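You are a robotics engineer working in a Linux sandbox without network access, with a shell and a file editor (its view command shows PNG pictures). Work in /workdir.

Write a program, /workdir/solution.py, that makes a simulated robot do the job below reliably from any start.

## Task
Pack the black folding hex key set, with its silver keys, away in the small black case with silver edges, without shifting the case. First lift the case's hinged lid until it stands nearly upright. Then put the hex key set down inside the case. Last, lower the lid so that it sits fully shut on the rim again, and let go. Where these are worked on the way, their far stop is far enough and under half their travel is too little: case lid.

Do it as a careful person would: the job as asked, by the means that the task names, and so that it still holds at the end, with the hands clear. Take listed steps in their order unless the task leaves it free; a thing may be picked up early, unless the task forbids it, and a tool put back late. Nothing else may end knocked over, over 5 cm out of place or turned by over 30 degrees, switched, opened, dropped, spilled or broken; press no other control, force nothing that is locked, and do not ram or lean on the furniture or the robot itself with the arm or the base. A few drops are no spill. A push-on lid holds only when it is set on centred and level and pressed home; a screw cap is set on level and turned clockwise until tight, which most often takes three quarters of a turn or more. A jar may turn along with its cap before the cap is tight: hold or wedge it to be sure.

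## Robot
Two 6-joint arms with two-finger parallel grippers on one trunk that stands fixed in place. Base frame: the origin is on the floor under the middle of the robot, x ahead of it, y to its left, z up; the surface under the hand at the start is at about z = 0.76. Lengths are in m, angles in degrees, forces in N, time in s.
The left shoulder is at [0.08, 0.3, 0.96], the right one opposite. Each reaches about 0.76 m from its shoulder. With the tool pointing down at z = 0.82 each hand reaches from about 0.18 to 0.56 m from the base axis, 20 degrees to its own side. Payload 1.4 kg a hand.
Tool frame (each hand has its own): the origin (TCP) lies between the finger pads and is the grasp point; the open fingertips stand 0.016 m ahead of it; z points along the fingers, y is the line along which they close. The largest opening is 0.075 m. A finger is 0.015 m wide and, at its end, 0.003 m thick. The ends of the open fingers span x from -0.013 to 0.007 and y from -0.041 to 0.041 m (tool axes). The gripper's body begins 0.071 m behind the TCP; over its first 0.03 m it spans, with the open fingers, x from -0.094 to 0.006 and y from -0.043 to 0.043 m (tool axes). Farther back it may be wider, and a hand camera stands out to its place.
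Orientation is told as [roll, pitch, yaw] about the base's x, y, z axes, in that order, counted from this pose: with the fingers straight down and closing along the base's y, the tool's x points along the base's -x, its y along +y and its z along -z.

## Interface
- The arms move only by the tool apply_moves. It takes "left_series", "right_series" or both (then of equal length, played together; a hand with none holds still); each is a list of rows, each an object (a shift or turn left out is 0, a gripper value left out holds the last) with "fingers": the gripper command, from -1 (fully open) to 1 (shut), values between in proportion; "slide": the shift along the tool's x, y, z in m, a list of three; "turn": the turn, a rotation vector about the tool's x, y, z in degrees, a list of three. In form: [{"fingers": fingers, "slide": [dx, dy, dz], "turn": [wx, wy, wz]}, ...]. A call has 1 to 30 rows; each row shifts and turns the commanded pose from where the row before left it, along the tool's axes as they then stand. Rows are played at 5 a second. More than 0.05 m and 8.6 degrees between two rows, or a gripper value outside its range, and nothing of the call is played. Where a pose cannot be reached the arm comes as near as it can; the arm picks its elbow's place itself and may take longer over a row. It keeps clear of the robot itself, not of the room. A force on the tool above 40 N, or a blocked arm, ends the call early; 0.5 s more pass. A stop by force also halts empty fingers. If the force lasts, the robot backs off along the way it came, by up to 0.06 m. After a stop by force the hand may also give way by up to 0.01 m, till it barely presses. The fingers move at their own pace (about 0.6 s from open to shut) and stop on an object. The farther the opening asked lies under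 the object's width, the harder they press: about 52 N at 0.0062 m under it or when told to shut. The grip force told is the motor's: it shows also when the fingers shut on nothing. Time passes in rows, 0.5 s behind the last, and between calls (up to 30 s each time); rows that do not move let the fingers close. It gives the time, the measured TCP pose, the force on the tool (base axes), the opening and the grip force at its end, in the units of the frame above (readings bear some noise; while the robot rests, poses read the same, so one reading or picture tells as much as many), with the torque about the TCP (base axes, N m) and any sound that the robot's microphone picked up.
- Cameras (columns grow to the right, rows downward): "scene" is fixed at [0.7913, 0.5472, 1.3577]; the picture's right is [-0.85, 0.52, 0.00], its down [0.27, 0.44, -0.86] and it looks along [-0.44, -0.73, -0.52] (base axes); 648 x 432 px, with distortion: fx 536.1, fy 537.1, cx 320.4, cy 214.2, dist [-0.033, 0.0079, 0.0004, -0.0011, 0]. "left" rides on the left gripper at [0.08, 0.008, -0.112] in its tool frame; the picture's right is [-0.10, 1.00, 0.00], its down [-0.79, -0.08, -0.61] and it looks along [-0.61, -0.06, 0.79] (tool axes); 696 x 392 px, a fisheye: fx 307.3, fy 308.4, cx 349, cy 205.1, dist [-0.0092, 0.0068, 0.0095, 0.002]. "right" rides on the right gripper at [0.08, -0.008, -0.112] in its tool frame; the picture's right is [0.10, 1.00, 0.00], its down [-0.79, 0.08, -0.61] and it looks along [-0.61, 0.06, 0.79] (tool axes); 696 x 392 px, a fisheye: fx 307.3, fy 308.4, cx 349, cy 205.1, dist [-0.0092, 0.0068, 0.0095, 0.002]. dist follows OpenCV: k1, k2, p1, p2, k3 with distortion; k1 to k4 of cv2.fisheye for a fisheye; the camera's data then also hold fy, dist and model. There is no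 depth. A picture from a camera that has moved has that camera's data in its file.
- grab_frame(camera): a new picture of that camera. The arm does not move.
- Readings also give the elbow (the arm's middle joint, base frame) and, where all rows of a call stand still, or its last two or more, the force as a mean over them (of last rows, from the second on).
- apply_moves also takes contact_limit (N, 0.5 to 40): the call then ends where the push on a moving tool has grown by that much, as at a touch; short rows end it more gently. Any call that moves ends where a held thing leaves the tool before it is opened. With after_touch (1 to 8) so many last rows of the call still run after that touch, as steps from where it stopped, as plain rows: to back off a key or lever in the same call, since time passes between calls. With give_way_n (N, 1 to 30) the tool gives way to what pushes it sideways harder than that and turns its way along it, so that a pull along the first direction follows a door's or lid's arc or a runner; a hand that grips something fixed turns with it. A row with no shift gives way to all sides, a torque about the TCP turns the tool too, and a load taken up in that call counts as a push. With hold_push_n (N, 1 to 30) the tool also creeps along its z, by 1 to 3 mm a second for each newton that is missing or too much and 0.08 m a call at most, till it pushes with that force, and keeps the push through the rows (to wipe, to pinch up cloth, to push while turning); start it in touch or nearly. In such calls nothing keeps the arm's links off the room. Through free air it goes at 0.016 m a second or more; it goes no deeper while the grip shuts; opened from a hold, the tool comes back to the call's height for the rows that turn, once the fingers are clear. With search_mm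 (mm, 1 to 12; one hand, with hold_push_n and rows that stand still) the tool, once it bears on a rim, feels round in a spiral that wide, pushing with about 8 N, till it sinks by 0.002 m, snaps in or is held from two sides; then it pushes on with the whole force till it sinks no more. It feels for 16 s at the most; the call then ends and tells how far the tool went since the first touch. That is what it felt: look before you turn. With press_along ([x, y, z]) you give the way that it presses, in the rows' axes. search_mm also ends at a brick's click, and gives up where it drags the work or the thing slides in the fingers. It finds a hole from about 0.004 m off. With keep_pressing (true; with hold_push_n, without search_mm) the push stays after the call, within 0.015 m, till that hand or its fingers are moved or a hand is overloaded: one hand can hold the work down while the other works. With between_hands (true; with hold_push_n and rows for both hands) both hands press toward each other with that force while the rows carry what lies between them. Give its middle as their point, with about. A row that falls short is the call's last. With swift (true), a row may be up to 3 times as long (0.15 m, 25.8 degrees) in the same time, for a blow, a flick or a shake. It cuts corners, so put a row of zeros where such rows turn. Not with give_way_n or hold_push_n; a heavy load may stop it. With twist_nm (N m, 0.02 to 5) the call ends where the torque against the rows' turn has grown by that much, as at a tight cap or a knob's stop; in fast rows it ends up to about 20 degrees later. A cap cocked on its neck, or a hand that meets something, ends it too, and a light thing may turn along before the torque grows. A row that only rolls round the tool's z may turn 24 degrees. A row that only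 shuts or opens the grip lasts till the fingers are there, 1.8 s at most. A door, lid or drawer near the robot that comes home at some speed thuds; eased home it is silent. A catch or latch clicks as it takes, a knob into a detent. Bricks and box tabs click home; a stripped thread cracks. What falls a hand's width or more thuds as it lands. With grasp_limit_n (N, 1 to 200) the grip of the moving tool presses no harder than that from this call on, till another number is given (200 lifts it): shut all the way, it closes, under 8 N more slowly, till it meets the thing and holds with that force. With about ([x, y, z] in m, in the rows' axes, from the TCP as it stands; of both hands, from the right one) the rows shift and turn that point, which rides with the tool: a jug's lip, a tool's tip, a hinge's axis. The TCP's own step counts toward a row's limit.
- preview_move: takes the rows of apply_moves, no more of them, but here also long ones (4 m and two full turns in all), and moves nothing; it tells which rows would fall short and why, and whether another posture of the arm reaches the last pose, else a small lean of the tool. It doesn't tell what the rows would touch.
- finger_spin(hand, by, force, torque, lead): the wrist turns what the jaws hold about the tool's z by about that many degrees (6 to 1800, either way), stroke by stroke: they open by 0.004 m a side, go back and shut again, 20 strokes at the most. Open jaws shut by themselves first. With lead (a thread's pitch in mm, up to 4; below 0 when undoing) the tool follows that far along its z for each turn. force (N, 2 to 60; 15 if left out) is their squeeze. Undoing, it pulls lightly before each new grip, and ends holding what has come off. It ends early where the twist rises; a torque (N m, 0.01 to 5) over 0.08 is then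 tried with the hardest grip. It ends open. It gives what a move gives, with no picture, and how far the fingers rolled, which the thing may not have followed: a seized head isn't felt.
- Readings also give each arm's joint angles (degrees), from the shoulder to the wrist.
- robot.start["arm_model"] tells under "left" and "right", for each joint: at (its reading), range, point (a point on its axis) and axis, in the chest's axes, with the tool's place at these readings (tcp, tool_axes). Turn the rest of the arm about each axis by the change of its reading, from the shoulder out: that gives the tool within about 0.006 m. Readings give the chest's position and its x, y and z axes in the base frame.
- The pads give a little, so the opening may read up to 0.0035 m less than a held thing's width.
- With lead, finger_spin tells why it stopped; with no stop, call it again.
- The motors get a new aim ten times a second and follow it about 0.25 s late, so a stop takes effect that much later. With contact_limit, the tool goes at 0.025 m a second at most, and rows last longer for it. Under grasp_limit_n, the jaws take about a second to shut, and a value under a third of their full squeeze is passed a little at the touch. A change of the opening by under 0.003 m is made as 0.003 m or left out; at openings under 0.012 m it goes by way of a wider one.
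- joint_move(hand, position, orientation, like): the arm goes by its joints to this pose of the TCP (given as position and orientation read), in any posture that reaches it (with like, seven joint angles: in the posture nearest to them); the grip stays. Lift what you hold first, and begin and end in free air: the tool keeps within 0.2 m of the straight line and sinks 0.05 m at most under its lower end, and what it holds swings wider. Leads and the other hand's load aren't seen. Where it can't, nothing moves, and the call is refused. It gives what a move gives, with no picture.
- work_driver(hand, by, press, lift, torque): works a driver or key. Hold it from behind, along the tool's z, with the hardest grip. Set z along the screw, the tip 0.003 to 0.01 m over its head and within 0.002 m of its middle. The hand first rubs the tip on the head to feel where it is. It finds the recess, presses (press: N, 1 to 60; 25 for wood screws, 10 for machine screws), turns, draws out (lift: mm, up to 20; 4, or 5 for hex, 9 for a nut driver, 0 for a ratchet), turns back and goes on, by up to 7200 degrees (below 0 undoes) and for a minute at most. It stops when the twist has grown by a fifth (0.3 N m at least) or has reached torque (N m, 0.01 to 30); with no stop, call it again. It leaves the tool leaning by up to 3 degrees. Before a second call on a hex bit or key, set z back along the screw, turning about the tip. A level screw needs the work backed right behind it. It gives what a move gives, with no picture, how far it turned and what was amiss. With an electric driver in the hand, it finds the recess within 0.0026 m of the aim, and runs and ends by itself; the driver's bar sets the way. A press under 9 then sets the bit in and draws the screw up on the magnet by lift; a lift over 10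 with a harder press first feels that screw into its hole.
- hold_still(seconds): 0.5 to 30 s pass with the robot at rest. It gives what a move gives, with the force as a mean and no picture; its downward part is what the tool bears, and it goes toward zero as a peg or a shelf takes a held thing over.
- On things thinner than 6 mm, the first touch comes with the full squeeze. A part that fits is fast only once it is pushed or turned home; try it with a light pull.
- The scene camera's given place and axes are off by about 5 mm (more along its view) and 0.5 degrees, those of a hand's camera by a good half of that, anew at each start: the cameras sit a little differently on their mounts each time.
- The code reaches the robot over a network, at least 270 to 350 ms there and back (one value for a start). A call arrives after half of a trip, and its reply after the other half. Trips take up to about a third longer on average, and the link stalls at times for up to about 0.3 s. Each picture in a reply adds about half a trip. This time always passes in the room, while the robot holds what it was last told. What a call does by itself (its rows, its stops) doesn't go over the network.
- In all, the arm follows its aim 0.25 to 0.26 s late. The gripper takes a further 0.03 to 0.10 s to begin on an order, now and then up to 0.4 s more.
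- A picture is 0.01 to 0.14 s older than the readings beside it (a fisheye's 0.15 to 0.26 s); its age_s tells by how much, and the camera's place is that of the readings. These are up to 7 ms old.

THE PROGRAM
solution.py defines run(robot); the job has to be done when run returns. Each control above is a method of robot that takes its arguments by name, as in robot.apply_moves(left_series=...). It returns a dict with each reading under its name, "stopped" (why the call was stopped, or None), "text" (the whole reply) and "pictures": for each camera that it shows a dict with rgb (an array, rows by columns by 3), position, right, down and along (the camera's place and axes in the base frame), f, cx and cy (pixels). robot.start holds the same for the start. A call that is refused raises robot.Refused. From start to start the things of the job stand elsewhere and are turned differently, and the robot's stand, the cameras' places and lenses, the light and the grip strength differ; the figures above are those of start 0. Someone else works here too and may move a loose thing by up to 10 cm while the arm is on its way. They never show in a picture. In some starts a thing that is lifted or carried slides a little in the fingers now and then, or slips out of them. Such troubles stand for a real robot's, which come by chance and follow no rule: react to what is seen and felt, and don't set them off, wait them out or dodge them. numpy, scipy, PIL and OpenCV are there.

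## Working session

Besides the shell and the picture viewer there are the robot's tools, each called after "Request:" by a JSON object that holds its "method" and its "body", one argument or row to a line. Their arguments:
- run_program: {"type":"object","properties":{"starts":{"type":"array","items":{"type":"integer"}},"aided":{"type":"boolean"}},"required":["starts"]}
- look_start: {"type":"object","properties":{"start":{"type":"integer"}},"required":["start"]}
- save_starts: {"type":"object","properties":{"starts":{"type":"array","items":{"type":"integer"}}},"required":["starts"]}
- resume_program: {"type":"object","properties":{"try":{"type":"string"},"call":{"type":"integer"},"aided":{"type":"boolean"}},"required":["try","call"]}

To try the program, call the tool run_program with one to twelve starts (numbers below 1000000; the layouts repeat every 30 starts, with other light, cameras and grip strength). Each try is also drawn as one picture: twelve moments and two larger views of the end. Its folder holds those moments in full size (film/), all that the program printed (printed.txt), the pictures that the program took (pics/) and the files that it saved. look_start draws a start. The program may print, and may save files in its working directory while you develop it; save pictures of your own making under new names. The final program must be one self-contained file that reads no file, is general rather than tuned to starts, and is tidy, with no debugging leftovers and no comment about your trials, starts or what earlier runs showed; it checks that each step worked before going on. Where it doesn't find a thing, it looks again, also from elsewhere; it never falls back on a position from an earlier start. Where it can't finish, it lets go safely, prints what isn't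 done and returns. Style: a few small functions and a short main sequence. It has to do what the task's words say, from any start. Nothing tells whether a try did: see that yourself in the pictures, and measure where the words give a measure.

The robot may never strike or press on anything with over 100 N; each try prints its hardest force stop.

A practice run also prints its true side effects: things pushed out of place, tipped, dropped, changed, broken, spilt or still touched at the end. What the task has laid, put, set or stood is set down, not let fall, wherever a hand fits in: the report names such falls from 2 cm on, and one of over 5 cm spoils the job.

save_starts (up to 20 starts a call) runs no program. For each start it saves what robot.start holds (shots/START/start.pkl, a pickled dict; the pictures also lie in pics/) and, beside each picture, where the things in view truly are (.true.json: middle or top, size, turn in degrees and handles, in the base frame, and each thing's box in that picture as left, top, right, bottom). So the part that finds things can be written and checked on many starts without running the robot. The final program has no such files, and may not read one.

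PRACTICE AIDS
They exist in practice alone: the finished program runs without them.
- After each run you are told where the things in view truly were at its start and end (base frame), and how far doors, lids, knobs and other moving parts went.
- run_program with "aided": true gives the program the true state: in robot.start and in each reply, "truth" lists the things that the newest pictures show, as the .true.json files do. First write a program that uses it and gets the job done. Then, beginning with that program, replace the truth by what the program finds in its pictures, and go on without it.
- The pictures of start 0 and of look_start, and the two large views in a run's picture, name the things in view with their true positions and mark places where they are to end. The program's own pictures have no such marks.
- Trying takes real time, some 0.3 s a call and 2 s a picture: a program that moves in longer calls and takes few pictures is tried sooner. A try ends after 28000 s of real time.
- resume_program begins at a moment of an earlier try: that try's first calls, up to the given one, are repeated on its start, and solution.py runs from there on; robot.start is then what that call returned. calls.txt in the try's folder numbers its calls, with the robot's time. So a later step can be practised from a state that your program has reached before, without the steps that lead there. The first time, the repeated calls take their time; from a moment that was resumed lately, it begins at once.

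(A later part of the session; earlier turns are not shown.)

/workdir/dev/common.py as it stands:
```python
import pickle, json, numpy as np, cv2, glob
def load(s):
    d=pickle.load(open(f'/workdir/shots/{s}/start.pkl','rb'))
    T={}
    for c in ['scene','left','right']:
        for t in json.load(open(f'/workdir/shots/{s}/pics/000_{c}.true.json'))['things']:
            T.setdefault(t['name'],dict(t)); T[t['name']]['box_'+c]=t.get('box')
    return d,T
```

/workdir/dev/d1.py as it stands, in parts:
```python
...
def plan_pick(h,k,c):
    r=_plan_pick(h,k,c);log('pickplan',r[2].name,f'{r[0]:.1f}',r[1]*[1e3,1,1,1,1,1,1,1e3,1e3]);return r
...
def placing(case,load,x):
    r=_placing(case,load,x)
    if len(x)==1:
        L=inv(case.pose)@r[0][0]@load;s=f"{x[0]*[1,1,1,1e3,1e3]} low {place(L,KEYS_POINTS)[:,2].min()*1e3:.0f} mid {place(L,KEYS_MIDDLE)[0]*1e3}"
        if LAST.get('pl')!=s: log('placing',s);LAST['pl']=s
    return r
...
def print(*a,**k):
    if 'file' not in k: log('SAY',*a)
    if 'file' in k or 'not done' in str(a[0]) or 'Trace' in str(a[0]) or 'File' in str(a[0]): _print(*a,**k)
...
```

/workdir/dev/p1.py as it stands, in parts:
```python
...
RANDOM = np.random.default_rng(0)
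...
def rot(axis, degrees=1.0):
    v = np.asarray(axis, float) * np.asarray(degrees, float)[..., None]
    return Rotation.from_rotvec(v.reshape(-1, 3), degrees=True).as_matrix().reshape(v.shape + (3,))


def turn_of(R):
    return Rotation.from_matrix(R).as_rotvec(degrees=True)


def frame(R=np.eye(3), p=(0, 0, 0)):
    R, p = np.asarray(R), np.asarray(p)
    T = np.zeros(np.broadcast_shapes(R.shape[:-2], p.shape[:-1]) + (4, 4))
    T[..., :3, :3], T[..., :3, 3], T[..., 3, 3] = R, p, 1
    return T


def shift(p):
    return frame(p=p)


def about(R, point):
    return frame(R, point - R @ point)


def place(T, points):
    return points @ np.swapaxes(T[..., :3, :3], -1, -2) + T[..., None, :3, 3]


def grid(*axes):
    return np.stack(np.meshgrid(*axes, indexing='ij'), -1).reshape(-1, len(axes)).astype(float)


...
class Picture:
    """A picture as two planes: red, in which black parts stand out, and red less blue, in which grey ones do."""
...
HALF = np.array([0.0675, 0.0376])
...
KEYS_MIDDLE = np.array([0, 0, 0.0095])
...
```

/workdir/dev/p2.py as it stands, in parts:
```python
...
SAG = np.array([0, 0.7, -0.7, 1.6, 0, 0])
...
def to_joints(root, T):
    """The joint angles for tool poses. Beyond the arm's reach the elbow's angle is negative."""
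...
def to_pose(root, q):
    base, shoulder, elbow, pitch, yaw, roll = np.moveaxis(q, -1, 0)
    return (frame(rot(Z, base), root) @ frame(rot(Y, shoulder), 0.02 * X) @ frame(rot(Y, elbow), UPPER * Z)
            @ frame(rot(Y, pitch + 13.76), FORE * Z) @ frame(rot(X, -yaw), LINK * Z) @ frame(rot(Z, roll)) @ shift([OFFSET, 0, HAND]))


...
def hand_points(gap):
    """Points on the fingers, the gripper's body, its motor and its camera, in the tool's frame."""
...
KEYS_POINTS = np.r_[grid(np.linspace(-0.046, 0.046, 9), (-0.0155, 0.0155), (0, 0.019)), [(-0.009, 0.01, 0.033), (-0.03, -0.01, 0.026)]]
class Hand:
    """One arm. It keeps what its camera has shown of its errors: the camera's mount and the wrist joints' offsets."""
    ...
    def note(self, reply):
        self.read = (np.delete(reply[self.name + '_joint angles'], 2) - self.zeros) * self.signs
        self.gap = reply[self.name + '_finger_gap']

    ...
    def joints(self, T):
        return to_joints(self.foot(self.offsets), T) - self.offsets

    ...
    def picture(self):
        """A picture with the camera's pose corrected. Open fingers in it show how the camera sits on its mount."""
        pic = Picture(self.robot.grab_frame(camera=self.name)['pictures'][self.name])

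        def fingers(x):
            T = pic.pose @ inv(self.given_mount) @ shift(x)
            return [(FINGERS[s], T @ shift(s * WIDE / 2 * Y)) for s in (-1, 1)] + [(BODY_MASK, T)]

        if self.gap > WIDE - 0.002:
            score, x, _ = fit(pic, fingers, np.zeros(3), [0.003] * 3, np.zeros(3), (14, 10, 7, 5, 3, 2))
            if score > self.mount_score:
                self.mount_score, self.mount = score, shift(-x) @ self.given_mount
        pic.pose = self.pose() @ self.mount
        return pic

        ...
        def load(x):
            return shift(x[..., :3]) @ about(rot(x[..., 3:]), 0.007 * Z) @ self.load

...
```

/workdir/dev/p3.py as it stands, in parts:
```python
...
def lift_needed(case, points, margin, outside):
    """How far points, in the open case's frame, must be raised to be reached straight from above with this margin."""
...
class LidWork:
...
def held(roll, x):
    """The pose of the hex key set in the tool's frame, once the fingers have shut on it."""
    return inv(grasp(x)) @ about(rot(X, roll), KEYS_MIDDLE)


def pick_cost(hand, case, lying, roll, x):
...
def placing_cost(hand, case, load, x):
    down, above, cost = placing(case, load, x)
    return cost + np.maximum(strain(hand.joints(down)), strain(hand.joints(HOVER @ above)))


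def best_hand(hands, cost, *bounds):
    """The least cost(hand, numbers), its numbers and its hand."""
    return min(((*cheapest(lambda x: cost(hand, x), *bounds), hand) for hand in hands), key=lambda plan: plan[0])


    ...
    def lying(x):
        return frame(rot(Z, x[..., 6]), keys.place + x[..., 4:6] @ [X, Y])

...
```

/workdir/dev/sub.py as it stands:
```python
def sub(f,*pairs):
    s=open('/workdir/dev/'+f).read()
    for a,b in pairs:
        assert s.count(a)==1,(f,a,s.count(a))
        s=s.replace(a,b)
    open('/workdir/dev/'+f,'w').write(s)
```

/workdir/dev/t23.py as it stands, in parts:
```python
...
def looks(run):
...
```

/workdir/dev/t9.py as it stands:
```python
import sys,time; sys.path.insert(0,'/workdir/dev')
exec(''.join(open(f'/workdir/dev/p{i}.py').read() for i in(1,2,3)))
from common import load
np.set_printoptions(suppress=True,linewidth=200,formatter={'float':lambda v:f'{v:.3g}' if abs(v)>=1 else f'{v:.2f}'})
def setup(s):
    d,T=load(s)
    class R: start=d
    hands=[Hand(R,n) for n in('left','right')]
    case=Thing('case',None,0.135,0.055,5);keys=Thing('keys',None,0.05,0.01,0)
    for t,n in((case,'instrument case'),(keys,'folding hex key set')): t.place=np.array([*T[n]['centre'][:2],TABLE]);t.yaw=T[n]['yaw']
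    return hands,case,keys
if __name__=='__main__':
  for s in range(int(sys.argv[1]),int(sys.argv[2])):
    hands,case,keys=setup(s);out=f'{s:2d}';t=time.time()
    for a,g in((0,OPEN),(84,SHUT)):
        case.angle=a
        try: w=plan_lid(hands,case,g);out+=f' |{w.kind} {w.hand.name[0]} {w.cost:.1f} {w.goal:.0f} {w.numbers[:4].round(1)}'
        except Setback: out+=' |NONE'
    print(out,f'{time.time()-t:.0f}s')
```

```bash
cd /workdir/dev; export OMP_NUM_THREADS=1 OPENBLAS_NUM_THREADS=1; cat > t35.py <<'E'
from t23 import *
np.set_printoptions(formatter={'float':lambda v:f'{v:.2f}'})
for s in (0,6,9,20,23,25,28):
    d,T=load(s)
    class R: start=d
    for n in('left','right'):
        h=Hand(R,n);F=to_pose(h.root,h.read);P=frame(Rotation.from_euler('xyz',d[n+'_orientation'],degrees=True).as_matrix()@rot(Y,180),d[n+'_position'])
        M=inv(P)@Picture(d['pictures'][n]).pose
        print(s,n[0],(P-F)[:3,3]*1e3,turn_of(P[:3,:3]@F[:3,:3].T),to_joints(h.root,P)-h.read,d['chest position'],M[:3,3]*1e3)
print(d['left_joint angles'],d['left_position'],d['left_orientation'],d['chest axes'],d['pictures']['left']['position'],d['pictures']['left']['along'])
for r in pickle.load(open('../runs/018_start6/looks.pkl','rb')):
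    d=r['data'];h=r['hand'];P=frame(np.stack([d[k] for k in ('right', 'down', 'along')], 1), d['position'])
    F=to_pose(h['root'],h['read'])@h['given_mount'];print(r['n'],h['name'][0],h['read'].round(),(P-F)[:3,3]*1e3,turn_of(P[:3,:3]@F[:3,:3].T))
E
python3 t35.py
```

```text
0 l [-0.08 0.09 0.01] [-0.00 0.00 -0.00] [0.01 -0.02 0.02 -0.01 -0.00 0.01] [-0.0001, 0.0, 0.96] [80.09 7.61 -112.46]
0 r [0.30 -0.03 0.15] [-0.00 -0.10 0.00] [-0.00 -0.04 0.01 -0.07 -0.00 -0.00] [-0.0001, 0.0, 0.96] [79.46 -7.62 -111.44]
6 l [-0.13 0.17 0.18] [-0.00 -0.00 -0.00] [0.03 -0.04 0.02 0.02 -0.00 0.03] [0.0001, -0.0001, 0.96] [80.18 7.25 -112.84]
6 r [-0.05 -0.20 0.28] [0.00 0.00 -0.10] [-0.04 -0.03 -0.03 0.05 0.00 0.06] [0.0001, -0.0001, 0.96] [79.77 -7.27 -111.51]
9 l [-0.08 0.01 -0.14] [0.00 0.00 -0.00] [0.00 -0.01 0.04 -0.03 0.00 0.00] [0.0001, -0.0001, 0.9601] [79.87 7.32 -112.25]
9 r [-0.03 -0.10 -0.10] [-0.00 -0.00 0.00] [-0.02 -0.00 0.02 -0.02 0.00 -0.02] [0.0001, -0.0001, 0.9601] [79.80 -7.38 -111.36]
20 l [-0.13 0.31 -0.13] [-0.00 0.10 -0.00] [0.05 0.08 -0.07 0.09 -0.00 0.05] [0.0, -0.0, 0.96] [79.65 7.90 -112.63]
20 r [0.35 -0.11 0.31] [0.00 -0.09 -0.10] [-0.03 -0.03 -0.04 -0.02 0.00 0.07] [0.0, -0.0, 0.96] [80.45 -7.71 -111.51]
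23 l [-0.10 -0.74 -0.17] [-0.00 -0.00 -0.10] [-0.12 -0.01 0.06 -0.05 -0.00 -0.02] [0.0001, 0.0002, 0.9598] [79.57 7.69 -113.09]
23 r [-0.07 -0.12 -0.15] [0.00 -0.00 0.10] [-0.01 -0.01 0.04 -0.04 0.00 -0.11] [0.0001, 0.0002, 0.9598] [80.21 -7.08 -111.49]
25 l [0.14 -0.57 -0.14] [-0.00 -0.00 -0.00] [-0.08 0.04 -0.02 -0.02 -0.00 -0.08] [0.0001, 0.0001, 0.96] [80.52 7.99 -112.55]
25 r [-0.22 0.31 0.23] [0.00 -0.00 0.00] [0.05 -0.06 0.04 0.02 0.00 0.05] [0.0001, 0.0001, 0.96] [79.43 -8.50 -111.58]
28 l [-0.38 0.18 -0.07] [-0.00 0.10 0.10] [0.04 0.02 0.00 0.08 -0.00 -0.06] [0.0, -0.0001, 0.9599] [80.40 7.26 -112.79]
28 r [-0.13 0.13 -0.09] [0.00 -0.00 0.00] [0.02 -0.02 0.06 -0.03 0.00 0.02] [0.0, -0.0001, 0.9599] [79.48 -7.88 -111.55]
[-0.4, 26.7, 0.0, 93.1, 59.8, 89.5, -0.4] [0.3983, 0.3013, 0.8854] [-0.5, -0.3, 0.1] [[1.0, 0.0, 0.0], [0.0, 1.0, 0.0], [0.0, 0.0, 1.0]] [0.32 0.31 1.00] [0.61 -0.07 -0.79]
10 l [-49.00 41.00 57.00 24.00 -2.00 5.00] [0.52 -2.31 0.96] [-0.19 -0.13 -0.11]
14 l [-44.00 40.00 76.00 -12.00 -4.00 2.00] [0.87 -1.77 1.08] [-0.15 -0.01 0.02]
16 l [-44.00 43.00 73.00 -11.00 -4.00 2.00] [0.89 -1.47 0.80] [-0.09 -0.02 0.03]
33 l [-49.00 40.00 52.00 34.00 -2.00 3.00] [0.37 -1.27 0.56] [-0.16 0.05 -0.04]
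36 l [-44.00 30.00 81.00 9.00 -3.00 -98.00] [0.64 -0.83 -0.73] [0.15 0.15 0.10]
42 l [-53.00 57.00 86.00 -68.00 0.00 82.00] [0.55 -2.10 1.47] [-0.10 0.05 -0.06]
44 l [-53.00 57.00 83.00 -62.00 -0.00 83.00] [0.52 -1.64 2.11] [-0.13 -0.01 -0.02]
57 l [-53.00 24.00 84.00 12.00 2.00 89.00] [0.26 -1.81 0.84] [-0.18 0.10 -0.05]
60 r [36.00 40.00 58.00 47.00 -20.00 43.00] [0.58 -0.16 0.17] [-0.01 -0.02 0.08]
64 r [38.00 61.00 38.00 58.00 -36.00 54.00] [0.20 -0.23 -0.41] [-0.12 0.03 0.06]
67 r [38.00 62.00 39.00 56.00 -36.00 54.00] [0.60 -0.77 -0.53] [-0.05 0.12 0.01]
73 r [16.00 24.00 54.00 75.00 -2.00 -24.00] [0.40 0.26 -0.28] [-0.04 0.09 0.14]
80 r [14.00 40.00 45.00 74.00 -6.00 -24.00] [0.47 0.32 0.76] [-0.03 -0.15 0.13]
84 r [14.00 42.00 47.00 74.00 -6.00 -25.00] [0.61 -0.33 -0.11] [-0.04 0.05 0.06]
97 r [-13.00 25.00 61.00 74.00 36.00 -61.00] [0.66 0.00 -0.52] [-0.06 0.08 0.04]
103 r [-12.00 47.00 43.00 69.00 55.00 -66.00] [0.81 0.57 -0.30] [-0.01 -0.01 0.11]
105 r [-11.00 45.00 50.00 64.00 56.00 -68.00] [1.02 0.46 -0.19] [0.01 -0.05 0.12]
132 r [-4.00 10.00 93.00 41.00 31.00 -55.00] [0.99 0.02 -0.27] [-0.06 -0.01 0.05]
```

```bash
cd /workdir/dev; export OMP_NUM_THREADS=1 OPENBLAS_NUM_THREADS=1; python3 - <<'E'
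from sub import sub
sub('p2.py',('''        pic = Picture(self.robot.grab_frame(camera=self.name)['pictures'][self.name])
''','''        self.note(self.robot.hold_still(seconds=1))
        pic = Picture(self.robot.grab_frame(camera=self.name)['pictures'][self.name])
'''),('"""A picture with the camera\'s pose corrected.','"""A picture at rest, with the camera\'s pose corrected.'))
E
cat > t36.py <<'E'
from t9 import *
np.set_printoptions(formatter={'float':lambda v:f'{v:.0f}'})
def show(s,hands,case,keys,free=False):
    if free: c,x,h=best_hand(hands,lambda h,x:placing_cost(h,case,held(0,x),x[:,4:]),*np.c_[GRASPS*[1,1,1,0],PLACINGS],40000)
    else: c,x,h=plan_pick(hands,keys,case)
    load=held(0,x);down,above,pc=placing(case,load,x[None,4:]);L=inv(case.pose)@down[0]@load;q=h.joints(down[0]);T=inv(case.pose)@down[0]
    print(s,'F'*free,h.name[0],f'{c:.1f} pl {pc[0]:.1f} low {place(L,KEYS_POINTS)[:,2].min()*1e3:.0f} mid {place(L,KEYS_MIDDLE)[0,2]*1e3:.0f}',x*[1e3,1,1,1,1,1,1,1e3,1e3],q,'z',T[:3,2]*100,'' if free else (case.place[:2]*1e3,round(case.yaw)),flush=True)
if __name__=='__main__':
  for s in map(int,sys.argv[1:]):
    hands,case,keys=setup(s);case.angle=86
    for h in hands: h.offsets=SAG
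    show(s,hands,case,keys)
E
python3 t36.py $(seq 0 14) > /tmp/a.txt & python3 t36.py $(seq 15 29) > /tmp/b.txt; wait; cat /tmp/a.txt /tmp/b.txt | sed 's/array//'
```

```text
0  r 7.8 pl 7.7 low 31 mid 61 [27 37 -0 -2 1 -23 14 12 1] [17 47 57 43 -3 -36] z [-26 19 -95] (([579, -156]), -135)
1  l 3.9 pl 3.1 low 9 mid 53 [-37 -9 -0 15 0 52 14 -14 0] [-53 49 60 11 -8 -4] z [-66 24 -71] (([375, -174]), 135)
2  r 9.9 pl 9.5 low 30 mid 64 [36 -27 0 -2 6 -32 8 -7 -0] [14 61 43 12 39 -21] z [83 22 -52] (([641, -69]), 47)
3  r 3.3 pl 3.1 low 8 mid 52 [37 14 1 3 185 -51 -16 -19 2] [20 47 59 31 28 -58] z [-58 22 -78] (([565, -101]), -90)
4  l 9.6 pl 8.2 low 15 mid 61 [-37 -2 -1 -7 -13 52 28 -4 0] [-37 61 40 18 34 -49] z [-56 60 -58] (([608, -55]), -127)
5  r 3.1 pl 2.7 low 8 mid 52 [-37 -15 -0 7 176 50 -18 -9 3] [13 6 121 8 25 -19] z [56 26 -79] (([366, -173]), 32)
6  r 5.0 pl 3.9 low 15 mid 54 [-37 -39 0 -10 176 41 -11 3 -0] [16 44 61 58 -8 -28] z [3 15 -99] (([503, -211]), -139)
7  l 6.1 pl 5.7 low 15 mid 58 [-37 8 -1 -8 188 51 -9 1 -2] [-20 59 49 -1 -13 15] z [81 27 -52] (([672, 57]), -54)
8  l 59.9 pl 58.0 low 109 mid 152 [-37 24 -1 -18 14 44 -24 -2 -4] [-16 68 20 8 -32 30] z [-75 -58 -32] (([728, 59]), 93)
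9  r 67.7 pl 20.2 low 64 mid 85 [-33 -37 1 22 -2 -11 12 2 -1] [1 61 35 54 47 -54] z [74 13 -66] (([611, -161]), 67)
10  r 15.3 pl 14.5 low 41 mid 73 [30 -34 1 10 5 -30 6 -6 -4] [6 63 38 37 61 -54] z [88 17 -44] (([606, -124]), 71)
11  l 14.0 pl 13.4 low 28 mid 72 [37 -17 0 1 174 -50 -19 -14 -8] [-24 66 39 -5 30 -26] z [-84 39 -37] (([708, 54]), -146)
12  r 4.1 pl 3.3 low 11 mid 54 [-37 -6 -0 10 -4 47 12 -1 -1] [8 1 131 -9 10 -23] z [-62 26 -74] (([392, -253]), -135)
13  l 11.3 pl 10.8 low 35 mid 66 [37 -32 1 -3 8 -27 8 10 -1] [-36 57 53 -3 19 -3] z [83 23 -51] (([589, -30]), -30)
14  l 14.0 pl 11.8 low 42 mid 68 [29 -29 1 -22 8 -19 10 5 1] [-19 63 36 22 -25 36] z [71 24 -66] (([649, 75]), -71)
15  l 13.9 pl 13.7 low 46 mid 72 [16 -30 1 -3 173 -19 -8 -6 1] [-9 57 48 10 -8 -4] z [-73 21 -65] (([678, 177]), 177)
16  l 2.9 pl 2.7 low 8 mid 52 [37 15 0 -1 -2 -52 19 1 2] [-43 33 85 6 -1 19] z [58 29 -76] (([442, -29]), -71)
17  l 14.4 pl 13.0 low 21 mid 68 [-37 8 -0 13 190 52 -33 16 -0] [-19 68 35 0 -33 38] z [64 65 -40] (([706, 33]), -102)
18  r 10.4 pl 9.1 low 23 mid 63 [-37 20 -0 20 183 43 -7 13 -2] [25 52 61 4 49 -30] z [88 17 -45] (([532, 17]), 72)
19  r 5.5 pl 5.2 low 13 mid 56 [37 -10 0 -6 5 -48 10 8 2] [18 48 71 -11 23 -7] z [82 24 -51] (([601, -72]), 28)
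20  r 33.6 pl 32.3 low 77 mid 109 [-22 -39 1 -4 1 -29 2 -23 -3] [24 75 21 6 37 -16] z [93 5 -37] (([682, 117]), 62)
21  r 3.8 pl 3.3 low 10 mid 54 [37 24 0 5 183 -52 -13 -12 -2] [22 27 89 19 -3 -11] z [-45 19 -87] (([466, -168]), -142)
22  l 7.4 pl 5.6 low 15 mid 57 [37 7 0 -17 167 -43 -19 4 -3] [-53 53 48 32 25 -56] z [-46 43 -77] (([431, -157]), -149)
23  l 65.0 pl 61.8 low 107 mid 151 [-37 -35 -1 -13 -8 46 -151 -17 1] [-36 82 19 -36 63 29] z [84 -53 8] (([730, 79]), 60)
24  l 13.7 pl 11.6 low 47 mid 68 [37 44 -0 11 -1 -12 8 2 -2] [-26 58 39 35 5 -22] z [-53 11 -84] (([636, 32]), 175)
25  r 38.7 pl 36.2 low 85 mid 116 [37 39 -0 20 168 29 -1 -21 -14] [13 72 24 22 58 -37] z [91 -18 -36] (([650, 25]), 89)
26  l 6.3 pl 5.1 low 13 mid 56 [37 -2 0 20 180 -51 -11 21 -1] [-43 44 74 -6 10 -16] z [-78 18 -59] (([512, -100]), 162)
27  l 7.2 pl 6.8 low 16 mid 61 [37 -7 0 1 181 -52 -16 9 1] [-28 62 43 3 -29 7] z [-83 26 -49] (([605, -75]), 136)
28  l 46.0 pl 41.6 low 95 mid 128 [-27 -45 1 22 -3 -30 -10 -19 -18] [-40 76 17 18 65 -43] z [95 -17 -25] (([677, 29]), 39)
29  r 3.7 pl 3.5 low 13 mid 49 [-36 -36 0 0 7 34 13 -10 3] [18 25 94 51 9 -36] z [2 18 -98] (([370, -176]), 53)
```

```bash
cd /workdir/dev; export OMP_NUM_THREADS=1 OPENBLAS_NUM_THREADS=1; cat > t37.py <<'E'
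from t36 import *
for s in map(int,sys.argv[1:]):
    hands,case,keys=setup(s);case.angle=86
    for h in hands: h.offsets=SAG
    for h in hands: show(s,[h],case,keys,True)
E
python3 t37.py 8 20 9 14 15 > /tmp/a.txt & python3 t37.py 23 25 28 10 24 > /tmp/b.txt; wait; cat /tmp/a.txt /tmp/b.txt; grep -E "pickplan|regrasp|placing|SAY" ../runs/019_start8/log.txt | cut -c1-150 | head -30
```

```text
8 F l 50.5 pl 50.3 low 99 mid 137 [0 -54 -1 0 184 30 101 25 -10] [-7 72 27 -3 -36 -49] z [-71 -63 -31] 
8 F r 59.7 pl 59.3 low 103 mid 148 [37 39 0 0 164 -51 152 1 0] [18 75 22 -18 37 15] z [79 -61 -6] 
20 F l 37.7 pl 36.9 low 90 mid 117 [4 -51 -0 0 8 14 -84 -22 -16] [-33 81 17 7 60 58] z [82 -51 -26] 
20 F r 20.6 pl 20.4 low 37 mid 83 [-37 -53 -1 0 14 52 -151 -30 -7] [23 69 35 -8 33 6] z [95 -6 -31] 
9 F l 55.1 pl 55.1 low 74 mid 119 [18 18 0 0 -14 -46 -73 30 -9] [-33 63 40 -3 -5 -45] z [-25 -88 -42] 
9 F r 12.0 pl 11.6 low 27 mid 71 [37 -10 0 0 -1 -52 8 1 -8] [3 59 42 33 57 -50] z [88 12 -47] 
14 F l 6.5 pl 6.3 low 15 mid 59 [33 5 0 0 11 -49 18 -10 -0] [-20 56 48 16 -11 26] z [59 42 -69] 
14 F r 12.9 pl 12.5 low 24 mid 70 [37 -11 0 0 172 -52 -29 -8 -7] [28 67 37 -0 39 -38] z [-72 58 -37] 
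15 F l 4.1 pl 4.1 low 12 mid 53 [37 -6 1 0 176 -46 -11 5 2] [-9 55 54 3 -9 -2] z [-76 24 -60] 
15 F r 41.7 pl 40.9 low 71 mid 117 [-37 -39 -1 0 178 51 154 23 -8] [49 81 18 -21 -35 -14] z [-95 -30 -5] 
23 F l 56.5 pl 55.9 low 97 mid 140 [-3 -26 -1 0 19 41 -90 -27 -12] [-31 74 21 1 38 38] z [60 -75 -29] 
23 F r 19.7 pl 18.9 low 34 mid 80 [37 55 0 0 184 -52 153 -30 -2] [21 72 29 -5 25 8] z [92 -20 -33] 
25 F l 24.0 pl 23.6 low 43 mid 86 [36 55 1 0 10 -52 -174 30 -7] [-7 66 35 16 -65 36] z [-93 -22 -29] 
25 F r 31.5 pl 30.9 low 66 mid 103 [-4 55 1 0 191 -30 81 -14 -15] [16 73 25 14 37 54] z [77 -43 -48] 
28 F l 30.9 pl 30.5 low 51 mid 96 [36 53 1 0 181 -48 151 -27 -11] [-42 70 31 2 61 -6] z [93 -28 -23] 
28 F r 10.3 pl 9.9 low 22 mid 65 [28 -10 1 0 7 -52 5 -19 -3] [22 66 37 2 25 -11] z [87 19 -46] 
10 F l 46.5 pl 46.0 low 89 mid 126 [1 36 1 0 -16 -28 -80 24 -15] [-25 72 25 7 -35 -53] z [-65 -64 -40] 
10 F r 10.4 pl 9.8 low 24 mid 64 [-37 19 -1 0 189 47 -2 11 -7] [7 63 39 32 62 -54] z [90 17 -41] 
24 F l 3.6 pl 3.4 low 11 mid 54 [-37 -3 -1 0 -6 49 11 15 -1] [-24 56 47 14 -2 -8] z [-68 27 -68] 
24 F r 13.2 pl 12.8 low 25 mid 70 [-37 14 -1 0 13 52 16 20 -2] [41 66 38 4 -45 14] z [-92 7 -39] 
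[67] pickplan left 59.7 [-36.9 43.0 -0.8 0.9 9.2 31.0 -20.4 6.8 -5.1]
[69] regrasp 47.4 right [-6.0 -36.7 0.7 -4.1 -50.1 -49.6 21.5]
[69] pickplan left 60.2 [-30.1 41.1 -0.9 -2.3 10.7 31.3 -20.2 14.7 -15.2]
[72] pickplan left 58.2 [-37.0 35.4 -1.0 -6.0 14.2 38.6 -14.3 19.9 -5.4]
[85] placing [18.5 32.8 -18.8 18.1 -12.6] low 110 mid [18.1 -12.6 147.0]
[91] SAY putting the hex key set in: the set cannot be put in as it is held
[93] pickplan right 58.0 [-1.6 -24.4 -0.4 -20.8 18.7 32.0 -93.1 -25.2 -13.1]
[95] pickplan right 60.7 [-9.6 -24.7 -0.2 0.4 15.2 47.6 -89.9 -29.2 -14.8]
[108] placing [19.2 39.8 -89.2 -26.0 -13.9] low 97 mid [-26.0 -13.9 138.5]
[114] placing [7.3 48.8 -94.5 -29.5 -10.1] low 101 mid [-29.5 -10.1 146.7]
[122] SAY putting the hex key set in: the set cannot be put in as it is held
[126] pickplan left 60.9 [-36.7 30.8 -0.1 -12.1 8.6 43.2 -23.3 -1.2 -6.7]
[129] pickplan left 60.3 [-36.7 38.5 -0.8 -3.6 8.8 37.1 -21.8 20.9 -6.4]
[142] placing [16.5 34.2 -19.8 26.1 -15.1] low 115 mid [26.1 -15.1 153.0]
[147] SAY putting the hex key set in: the set cannot be put in as it is held
[149] pickplan left 59.6 [-36.8 24.5 -0.3 -18.6 11.0 46.2 -25.1 25.8 -19.0]
[152] pickplan left 58.9 [-36.3 26.6 -0.5 -8.8 15.7 40.2 -22.3 23.0 -10.7]
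[163] placing [19.2 41.2 -18.8 22.7 -11.4] low 103 mid [22.7 -11.4 144.2]
[168] SAY putting the hex key set in: the set cannot be put in as it is held
[170] pickplan left 60.2 [-37.0 15.9 -0.4 -21.9 17.9 49.6 -26.0 3.8 -10.4]
[173] pickplan left 60.4 [-36.6 29.2 -0.7 -12.4 16.9 47.5 -16.2 23.7 -11.1]
[185] placing [17.4 43.2 -15.7 28.9 -10.8] low 100 mid [28.9 -10.8 141.1]
[188] placing [17.5 41.3 -11.7 25.0 -12.6] low 99 mid [25.0 -12.6 139.0]
[195] placing [18.3 37.2 -13.7 27.3 -11.1] low 102 mid [27.3 -11.1 139.9]
[202] SAY putting the hex key set in: the set cannot be put in as it is held
[204] pickplan left 58.0 [-37.0 33.5 -0.1 -18.6 15.3 34.6 -18.6 9.6 -10.5]
[207] pickplan left 60.5 [-32.2 34.4 -0.4 -8.6 17.5 44.0 -6.1 18.6 -11.8]
[219] placing [14.4 29.9 -19.7 22.1 -10.2] low 119 mid [22.1 -10.2 154.5]
[224] SAY putting the hex key set in: the set cannot be put in as it is held
[226] pickplan left 57.7 [-37.0 27.0 -0.6 -10.6 8.7 42.2 -23.3 5.3 -18.3]
```

View /workdir/runs/019_start23/film.png

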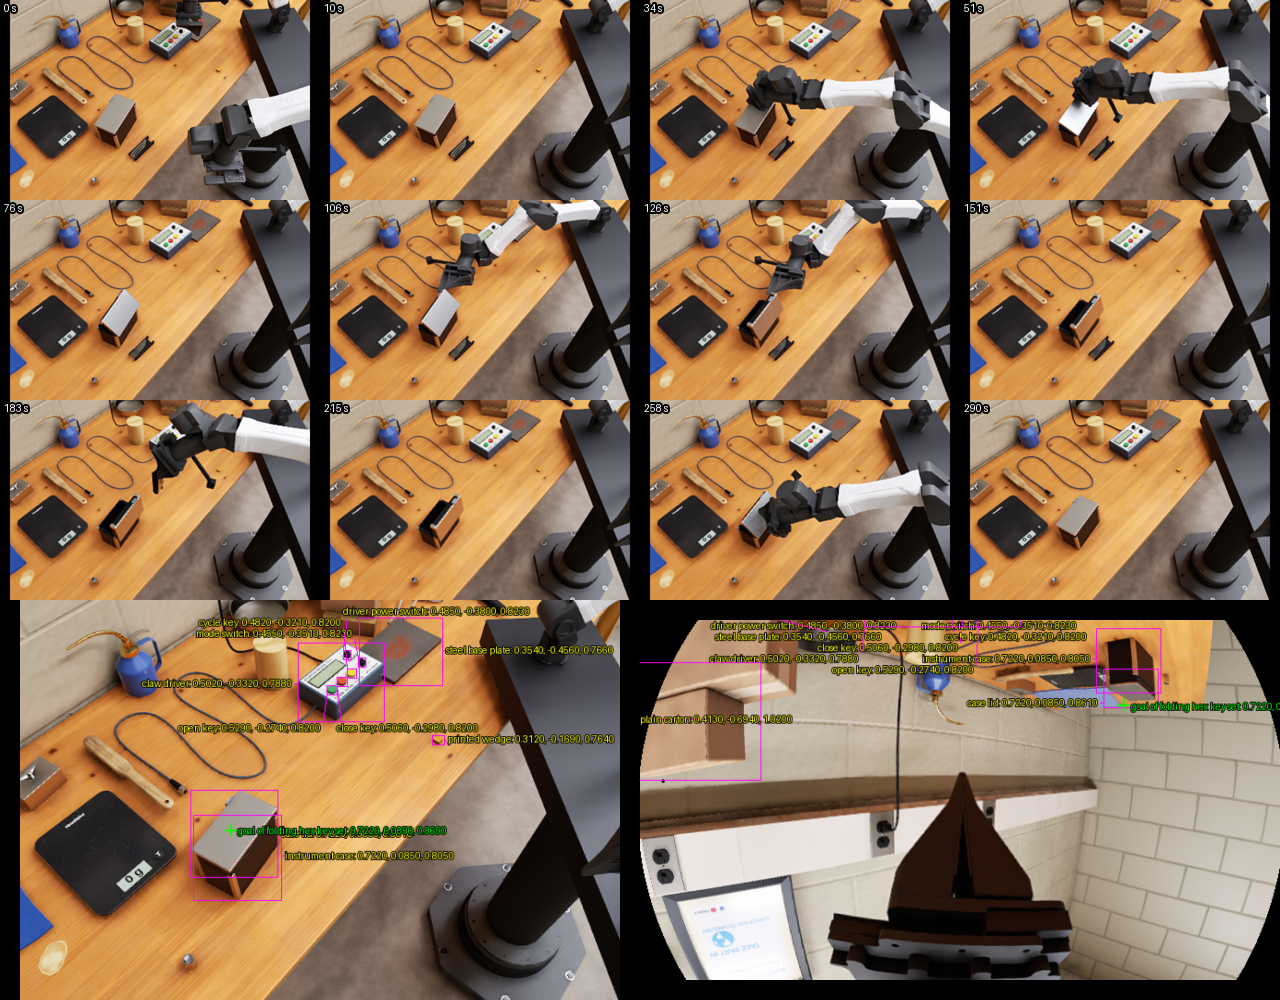

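```bash
cd /workdir/dev; export OMP_NUM_THREADS=1 OPENBLAS_NUM_THREADS=1; cat > drop.py <<'E'
# own rough model of the set falling into the case (case frame)
from t9 import *
import mujoco
def mesh(n,pts): return f'<mesh name="{n}" vertex="{" ".join(f"{v:.5f}" for v in np.ravel(pts))}"/>'
def build(mu):
    A=[];F={}
    for s in(-1,1):
        tip = grid((0.0073, -0.0042), (0, s * 0.0025), [0.0135]);mid = grid((0.0078, -0.033), (s * 0.0003, s * 0.0069), [-0.015]);top=grid((0.0085, -0.075), (s * 0.0008, s * 0.0216), [-0.052])
        A+=[mesh(f'a{s}',np.r_[tip,mid]),mesh(f'b{s}',np.r_[mid,top])]
        F[s]=f'<body mocap="true"><geom type="mesh" mesh="a{s}" friction="1.2"/><geom type="mesh" mesh="b{s}" friction="1"/></body>'
        o=[(-0.046, 0.003), (-0.043, 0), (0.042, 0), (0.047, 0.005), (0.047, 0.0135), (0.042, 0.0185), (-0.043, 0.0185), (-0.046, 0.0155)]
        A.append(mesh(f's{s}',[(x, s * y, z) for x, z in o for y in (0.0113, 0.0154)]))
    A.append(mesh('k',np.r_[grid([0.0434], (-0.0095, 0.0095), (0.006, 0.0173)), grid([-0.009], [0.0095], (0.0295, 0.0325)),grid([-0.029], [-0.0095], (0.02, 0.025))]))
    W=''.join(f'<geom type="box" pos="{p}" size="{s}"/>' for p,s in[('0 0 -0.006','.0675 .0376 .01'),('.0655 0 .045','.002 .0376 .045'),('-.0655 0 .045','.002 .0376 .045'),('0 .0356 .045','.0675 .002 .045'),('0 -.0356 .045','.0675 .002 .045'),('.003 .048 .128','.0675 .01 .0376')])
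    x=f'''<mujoco><option timestep="0.001" cone="elliptic" impratio="5"/><default><geom friction="{mu}" solref="0.006 1"/></default><asset>{"".join(A)}</asset><worldbody><geom type="plane" size="1 1 1"/>{W}{F[-1]}{F[1]}
<body><freejoint/><geom type="mesh" mesh="s-1" mass=".015"/><geom type="mesh" mesh="s1" mass=".015"/><geom type="box" pos="0.001 0 .00125" size=".0405 .0144 .00125" mass=".01"/><geom type="mesh" mesh="k" mass=".05"/></body></worldbody></mujoco>'''
    m=mujoco.MjModel.from_xml_string(x);return m,mujoco.MjData(m)
MS=[build(mu) for mu in(0.4,0.7,1.0)]
quat=lambda R:Rotation.from_matrix(R).as_quat()[[3,0,1,2]]
def drop(T,load,k=1,gap=RELEASE_GAP):
    """T: tool in the case's frame. Gives the top of the set at the end (9 if outside)."""
    m,d=MS[k];mujoco.mj_resetData(m,d);L=T@load;d.qpos[:3]=L[:3,3];d.qpos[3:]=quat(L[:3,:3])
    for t in np.arange(0,2.0,0.004):
        g=min(0.0316+0.1*t,gap)
        for i,s in enumerate((-1,1)): d.mocap_pos[i]=T[:3,3]+s*g/2*T[:3,1]+Z*0.08*max(t-0.8,0);d.mocap_quat[i]=quat(T[:3,:3]) if t==0 else d.mocap_quat[i]
        mujoco.mj_step(m,d,4)
        if t>0.3 and abs(d.qvel).max()<0.002 and d.qpos[2]<0.03: break
    L=frame(Rotation.from_quat(d.qpos[3:][[1,2,3,0]]).as_matrix(),d.qpos[:3]);P=place(L,KEYS_POINTS)
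    return P[:,2].max() if (abs(place(L,KEYS_MIDDLE)[0,:2])<HALF).all() else 9
def trial(T,load,n=24,sp=0.003,sa=2,gap=RELEASE_GAP):
    o=[]
    for i in range(n):
        E=shift(RANDOM.normal(0,sp,3))@about(rot(RANDOM.normal(0,sa,3)),T[:3,3])
        o.append(drop(E@T,about(rot(Y,RANDOM.normal(0,3)),0.007*Z)@load,i%3,gap))
    o=np.array(o);return f'flat {(o<0.05).mean():.2f} lean {((o>=0.05)&(o<0.088)).mean():.2f} block {((o>=0.088)&(o<9)).mean():.2f} out {(o==9).mean():.2f}'
if __name__=='__main__':
  for s in map(int,sys.argv[1:]):
    hands,case,keys=setup(s);case.angle=86
    for h in hands: h.offsets=SAG
    for rep in range(2):
        c,x,h=plan_pick(hands,keys,case);load=held(0,x);down,above,pc=placing(case,load,x[None,4:]);T=inv(case.pose)@down[0]
        print(s,h.name[0],f'{c:.1f} low {place(T@load,KEYS_POINTS)[:,2].min()*1e3:.0f}',(x*[1e3,1,1,1,1,1,1,1e3,1e3]).round().astype(int),trial(T,load),flush=True)
E
time (python3 drop.py 8 20 0 2 4 7 10 11 > /tmp/a.txt & python3 drop.py 23 25 14 15 17 1 3 13 > /tmp/b.txt; wait); cat /tmp/a.txt /tmp/b.txt
```

```text
8 l 58.8 low 108 [-37  27  -1 -15  19  44 -19  26 -11] flat 0.58 lean 0.04 block 0.38 out 0.00
8 l 59.3 low 111 [-37  28   0 -16  15  42 -21  18  -4] flat 0.46 lean 0.08 block 0.46 out 0.00
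20 r 32.2 low 77 [-36 -39   0   1  -1 -26   1 -13  -6] flat 1.00 lean 0.00 block 0.00 out 0.00
20 r 32.4 low 77 [-28 -37   1   4  -1 -29   0 -23  -6] flat 0.96 lean 0.00 block 0.04 out 0.00
0 r 7.9 low 31 [ 33  39   0  14   2 -19  15   5   0] flat 1.00 lean 0.00 block 0.00 out 0.00
0 r 6.8 low 32 [ 36  29  -1  11  -4 -17  14  10   5] flat 1.00 lean 0.00 block 0.00 out 0.00
2 r 8.0 low 19 [ 35 -17   1  14   6 -44   8  -3   1] flat 1.00 lean 0.00 block 0.00 out 0.00
2 r 9.8 low 19 [ 33 -12   1 -16  11 -51   6 -11  -2] flat 0.92 lean 0.08 block 0.00 out 0.00
4 l 11.2 low 21 [ 37 -12   1 -14 170 -52 -25  -1  -2] flat 0.54 lean 0.42 block 0.04 out 0.00
4 l 12.9 low 21 [-31   1  -1 -12 199  51 -28  -5   1] flat 0.54 lean 0.46 block 0.00 out 0.00
7 l 4.4 low 10 [-37   5   0  -1 186  52 -12 -13   3] flat 0.88 lean 0.12 block 0.00 out 0.00
7 l 5.6 low 12 [-37   9  -1 -12 189  49 -10   0   2] flat 0.54 lean 0.46 block 0.00 out 0.00
10 r 15.8 low 37 [ 36 -29   1  19   9 -38   1  22  -7] flat 0.54 lean 0.33 block 0.12 out 0.00
10 r 15.7 low 37 [ 27 -26   0  11   7 -39   3  20  -7] flat 0.38 lean 0.58 block 0.04 out 0.00
11 l 11.0 low 26 [ 36 -19   0   2 172 -44 -16   8  -2] flat 1.00 lean 0.00 block 0.00 out 0.00
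11 l 11.5 low 22 [ 36 -15   1  -5 170 -48 -18  -3   1] flat 0.62 lean 0.38 block 0.00 out 0.00
23 l 63.9 low 109 [ -37  -35    0  -17  -12   47 -155   11    6] flat 0.58 lean 0.25 block 0.17 out 0.00
23 l 62.6 low 103 [ -37  -34   -1  -21  -10   52 -151  -11    3] flat 0.04 lean 0.79 block 0.17 out 0.00
25 r 40.2 low 71 [-37  38  -1 -18 169  50  -5 -21 -16] flat 0.96 lean 0.00 block 0.04 out 0.00
25 r 42.6 low 95 [ 16  37  -1  -9 178  29  13 -23 -20] flat 0.79 lean 0.21 block 0.00 out 0.00
14 l 14.3 low 43 [ 27 -37   1  -6   9 -23   7   6   0] flat 1.00 lean 0.00 block 0.00 out 0.00
14 l 13.9 low 35 [ 33 -31   1 -22   7 -30  10   0   0] flat 1.00 lean 0.00 block 0.00 out 0.00
15 l 11.9 low 48 [-30 -37   1   0 179   8 -15  11   2] flat 1.00 lean 0.00 block 0.00 out 0.00
15 l 13.4 low 41 [ 37 -37   0  -1 176 -24 -10   4   0] flat 1.00 lean 0.00 block 0.00 out 0.00
17 l 13.2 low 23 [-35  10   0  17 193  52 -29  -3  -1] flat 0.38 lean 0.62 block 0.00 out 0.00
17 l 20.8 low 31 [-26  -3  -1   6 188  52 -39  -6  -4] flat 0.50 lean 0.33 block 0.17 out 0.00
1 l 4.0 low 9 [-36  -8  -1  15  -7  52  14 -16  -1] flat 0.04 lean 0.96 block 0.00 out 0.00
1 r 5.2 low 15 [-37  -3  -1  16   1  41  10   9   0] flat 1.00 lean 0.00 block 0.00 out 0.00
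3 r 4.1 low 14 [ 36  12   1 -14 184 -41 -15   1   2] flat 0.96 lean 0.04 block 0.00 out 0.00
3 r 4.0 low 11 [ 37   2   1  -9 177 -52 -11  -3  -1] flat 0.62 lean 0.38 block 0.00 out 0.00
13 l 12.7 low 37 [ 37 -33   0   5   6 -30   8   2  -4] flat 1.00 lean 0.00 block 0.00 out 0.00
13 l 13.5 low 41 [ 35 -34   0   8   9 -23  13  -9   0] flat 1.00 lean 0.00 block 0.00 out 0.00
real	1m2.166s
user	1m58.817s
sys	0m0.254s
```

```bash
cd /workdir/dev; export OMP_NUM_THREADS=1 OPENBLAS_NUM_THREADS=1; cat > t38.py <<'E'
from drop import *
for s in map(int,sys.argv[1:]):
    hands,case,keys=setup(s);case.angle=86
    for h in hands: h.offsets=SAG
    for top in(10,20,30,38):
      for h in hands:
        P=PLACINGS.copy();P[:,1]=-top,top
        c,x,_=best_hand([h],lambda h,x:pick_cost(h,case,keys.pose,0,x)+placing_cost(h,case,held(0,x),x[:,4:]),*np.c_[GRASPS,P],40000)
        load=held(0,x);down,above,pc=placing(case,load,x[None,4:]);T=inv(case.pose)@down[0]
        print(s,h.name[0],f'{c:.1f} {pc[0]:.1f} low {place(T@load,KEYS_POINTS)[:,2].min()*1e3:.0f}',(x*[1e3,1,1,1,1,1,1,1e3,1e3]).round().astype(int),h.joints(down[0]).round().astype(int),trial(T,load),flush=True)
E
time (python3 t38.py 8 25 > /tmp/a.txt & python3 t38.py 23 28 > /tmp/b.txt; wait); cat /tmp/a.txt /tmp/b.txt
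```

```text
8 l 66.6 65.9 low 153 [ -5  32   0  -7   5  10 -45  24 -17] [-16  63  24  19 -19  65] flat 0.29 lean 0.08 block 0.62 out 0.00
8 r 71.7 70.9 low 164 [  1 -17  -1  -6  -2   8 -63 -22   5] [26 66 23 14 -9 95] flat 0.04 lean 0.46 block 0.50 out 0.00
8 l 66.4 65.4 low 151 [ -5  34  -1 -14  -7 -11 -57  17 -20] [-18  64  24  22 -16  91] flat 0.00 lean 0.00 block 0.00 out 1.00
8 r 69.0 67.0 low 116 [ -10  -30    0  -21    7   20 -103  -20   -9] [ 18  82  24 -32  25  67] flat 0.00 lean 0.21 block 0.79 out 0.00
8 l 63.6 62.1 low 135 [-16  41   0 -10  15  30 -20  21  -5] [-11  67  23   9 -42  35] flat 0.21 lean 0.08 block 0.71 out 0.00
8 r 60.7 59.4 low 122 [   2  -34   -1  -13   -1   30 -114  -21   -3] [ 19  77  30 -34  23  53] flat 0.08 lean 0.12 block 0.79 out 0.00
8 l 61.7 60.0 low 125 [-35  38  -1 -16  13  32 -22  23   1] [-12  67  22   9 -41  35] flat 0.92 lean 0.04 block 0.04 out 0.00
8 r 58.4 57.0 low 120 [   3  -33   -1   -9    8   29 -109  -23   -2] [ 18  82  19 -24  30  55] flat 0.04 lean 0.29 block 0.67 out 0.00
25 l 57.1 55.6 low 138 [ -3  21   0  15  -8   4 -35  24 -19] [-22  61  21  44 -16  76] flat 0.50 lean 0.08 block 0.38 out 0.04
25 r 59.4 57.6 low 142 [ -5  41  -1   9 194   1  37 -21 -14] [ 22  64  20  38  36 -80] flat 0.88 lean 0.04 block 0.08 out 0.00
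25 l 38.2 36.5 low 94 [ 36  34   0   8   5  14 -17  24 -15] [  -6   70   26   38  -43 -109] flat 0.46 lean 0.25 block 0.29 out 0.00
25 r 58.2 57.3 low 132 [-24  35   0  -1 166  19  18 -22  -6] [ 24  62  22  28  28 -40] flat 0.96 lean 0.00 block 0.04 out 0.00
25 l 43.9 41.3 low 79 [  3  38   0  16 -19 -17 -77  21 -19] [-10  63  51 -12 -41 -65] flat 0.21 lean 0.17 block 0.33 out 0.29
25 r 38.6 36.7 low 91 [ 37  45  -1  -4 172  21   7 -20 -15] [ 13  69  27  23  55 -45] flat 0.96 lean 0.00 block 0.04 out 0.00
25 l 45.0 41.1 low 94 [ 35  45  -1  22   2  28 -11   9 -19] [ -8  73  21  25 -66  52] flat 0.79 lean 0.12 block 0.08 out 0.00
25 r 38.8 37.5 low 90 [ 36  42  -1   7 171  24   8 -25 -17] [ 14  66  33  18  52 -43] flat 0.83 lean 0.00 block 0.17 out 0.00
23 l 66.7 65.3 low 152 [  4 -23   1 -17   5   8 -55 -15 -15] [-20  63  25  24  14 -94] flat 0.12 lean 0.33 block 0.54 out 0.00
23 r 105.2 47.5 low 118 [-37 -50   1   0  -5 -10 -18 -25 -14] [ 25  71  18  15  15 -29] flat 0.29 lean 0.38 block 0.33 out 0.00
23 l 66.6 64.9 low 152 [  4 -23   1 -20   4   7 -54 -17 -16] [-20  64  22  26  14 -92] flat 0.12 lean 0.29 block 0.54 out 0.04
23 r 85.5 38.1 low 94 [-35 -47   1 -11 -11 -20   4 -24  -7] [21 75 19  8 28 -9] flat 0.79 lean 0.21 block 0.00 out 0.00
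23 l 66.9 65.7 low 151 [  5 -34   1 -13  -3  12 -56   3 -16] [-18  65  21  25  15 -92] flat 0.00 lean 0.25 block 0.67 out 0.08
23 r 80.0 37.0 low 90 [-37 -46   1 -13  -8 -26  -1 -18 -18] [ 21  75  23  -2  29 -11] flat 1.00 lean 0.00 block 0.00 out 0.00
23 l 67.2 65.1 low 144 [  3 -20   0 -20  -8 -21 -45 -20 -19] [-22  65  19  21  21 -62] flat 0.00 lean 0.00 block 0.00 out 1.00
23 r 80.9 38.0 low 93 [-37 -46   0 -10  -5 -27   0 -17 -11] [ 20  76  20  -1  34 -12] flat 1.00 lean 0.00 block 0.00 out 0.00
28 l 52.3 48.6 low 94 [-31 -32  -1  22   3  -2 -31 -22 -16] [-39  71  21  36  29 100] flat 0.00 lean 0.33 block 0.67 out 0.00
28 r 208.8 20.4 low 70 [ 31  45   0  22 174   4 -10  -9  -7] [24 63 36 18 14  1] flat 1.00 lean 0.00 block 0.00 out 0.00
28 l 45.4 41.5 low 94 [-36 -24  -1  22  -2 -17 -21 -23 -17] [-40  72  20  39  33 112] flat 0.71 lean 0.29 block 0.00 out 0.00
28 r 212.6 22.9 low 66 [ 17  44  -1  22 178  14 -14 -12   0] [22 61 46  1 23  1] flat 1.00 lean 0.00 block 0.00 out 0.00
28 l 43.6 39.2 low 92 [-34 -32   0  22   1 -20 -20 -21  -7] [-42  76  20  34  46 111] flat 0.96 lean 0.04 block 0.00 out 0.00
28 r 210.2 21.2 low 67 [ 34  44   0  22 179   9 -12   0   0] [22 63 38 13 21 -2] flat 1.00 lean 0.00 block 0.00 out 0.00
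28 l 52.8 49.0 low 58 [-21 -36  -1  22  18  32 -62 -22 -10] [-35  63  35  19  19  60] flat 0.04 lean 0.21 block 0.75 out 0.00
28 r 213.4 23.2 low 66 [ 10  45   0  22 189  17  -5  -9   1] [ 22  62  46  -3  27 -10] flat 1.00 lean 0.00 block 0.00 out 0.00
real	0m38.981s
user	1m10.963s
sys	0m0.261s
```

```bash
cd /workdir/dev; export OMP_NUM_THREADS=1 OPENBLAS_NUM_THREADS=1; cat > t39.py <<'E'
from drop import *
import pickle,time
rng=np.random.default_rng(int(sys.argv[1]));hands,case,keys=setup(0);case.angle=86;out=[];t0=time.time()
while time.time()-t0<500:
    n=4000;x=rng.uniform(*np.c_[GRASPS*[1,46/55,1,0],PLACINGS*[0,1.1,1,1,1]],(n,9));x[:,4]=rng.uniform(-25,25,n)+180*rng.integers(0,2,n)
    x[:,6]=np.where(rng.random(n)<0.75,rng.normal(0,22,n)+180*(rng.random(n)<0.15),x[:,6]);x[:,0]=np.where(rng.random(n)<0.5,np.sign(x[:,0])*0.035,x[:,0])
    load=held(0,x);lying=frame(rot(Z,x[:,4])@rot(Y,x[:,5])@rot(X,x[:,6]),x[:,7:9]@[X,Y])@shift(-KEYS_MIDDLE);T=lying@inv(load)
    K,own=place(lying,KEYS_POINTS),place(T,hand_points(RELEASE_GAP))
    tight=np.maximum(lift_needed(case,K,0.004,0.2),lift_needed(case,own,0.003,0.04));low=tight+K[...,2].min(1)
    ok=(lift_needed(case,K,0.004,0.2)+K[...,2].min(1)<0.02)&(T[:,2,2]<0.2)&(low<0.14)
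    for i in np.nonzero(ok)[0][:300]:
        up=rng.uniform(0,max(0.14-low[i],0))*(rng.random()<0.6);Ti=shift((tight[i]+up)*Z)@T[i]
        E=shift(rng.normal(0,0.0025,3)*[1,1,0.3])@about(rot(rng.normal(0,2,3)),Ti[:3,3]);k=rng.integers(3)
        out.append((x[i],Ti,load[i],k,drop(E@Ti,about(rot(Y,rng.normal(0,3)),0.007*Z)@load[i],k)))
pickle.dump(out,open(f'drops{sys.argv[1]}.pkl','wb'));print(len(out))
E
python3 t39.py 1 & python3 t39.py 2; wait
```

```text
31124
30988
```

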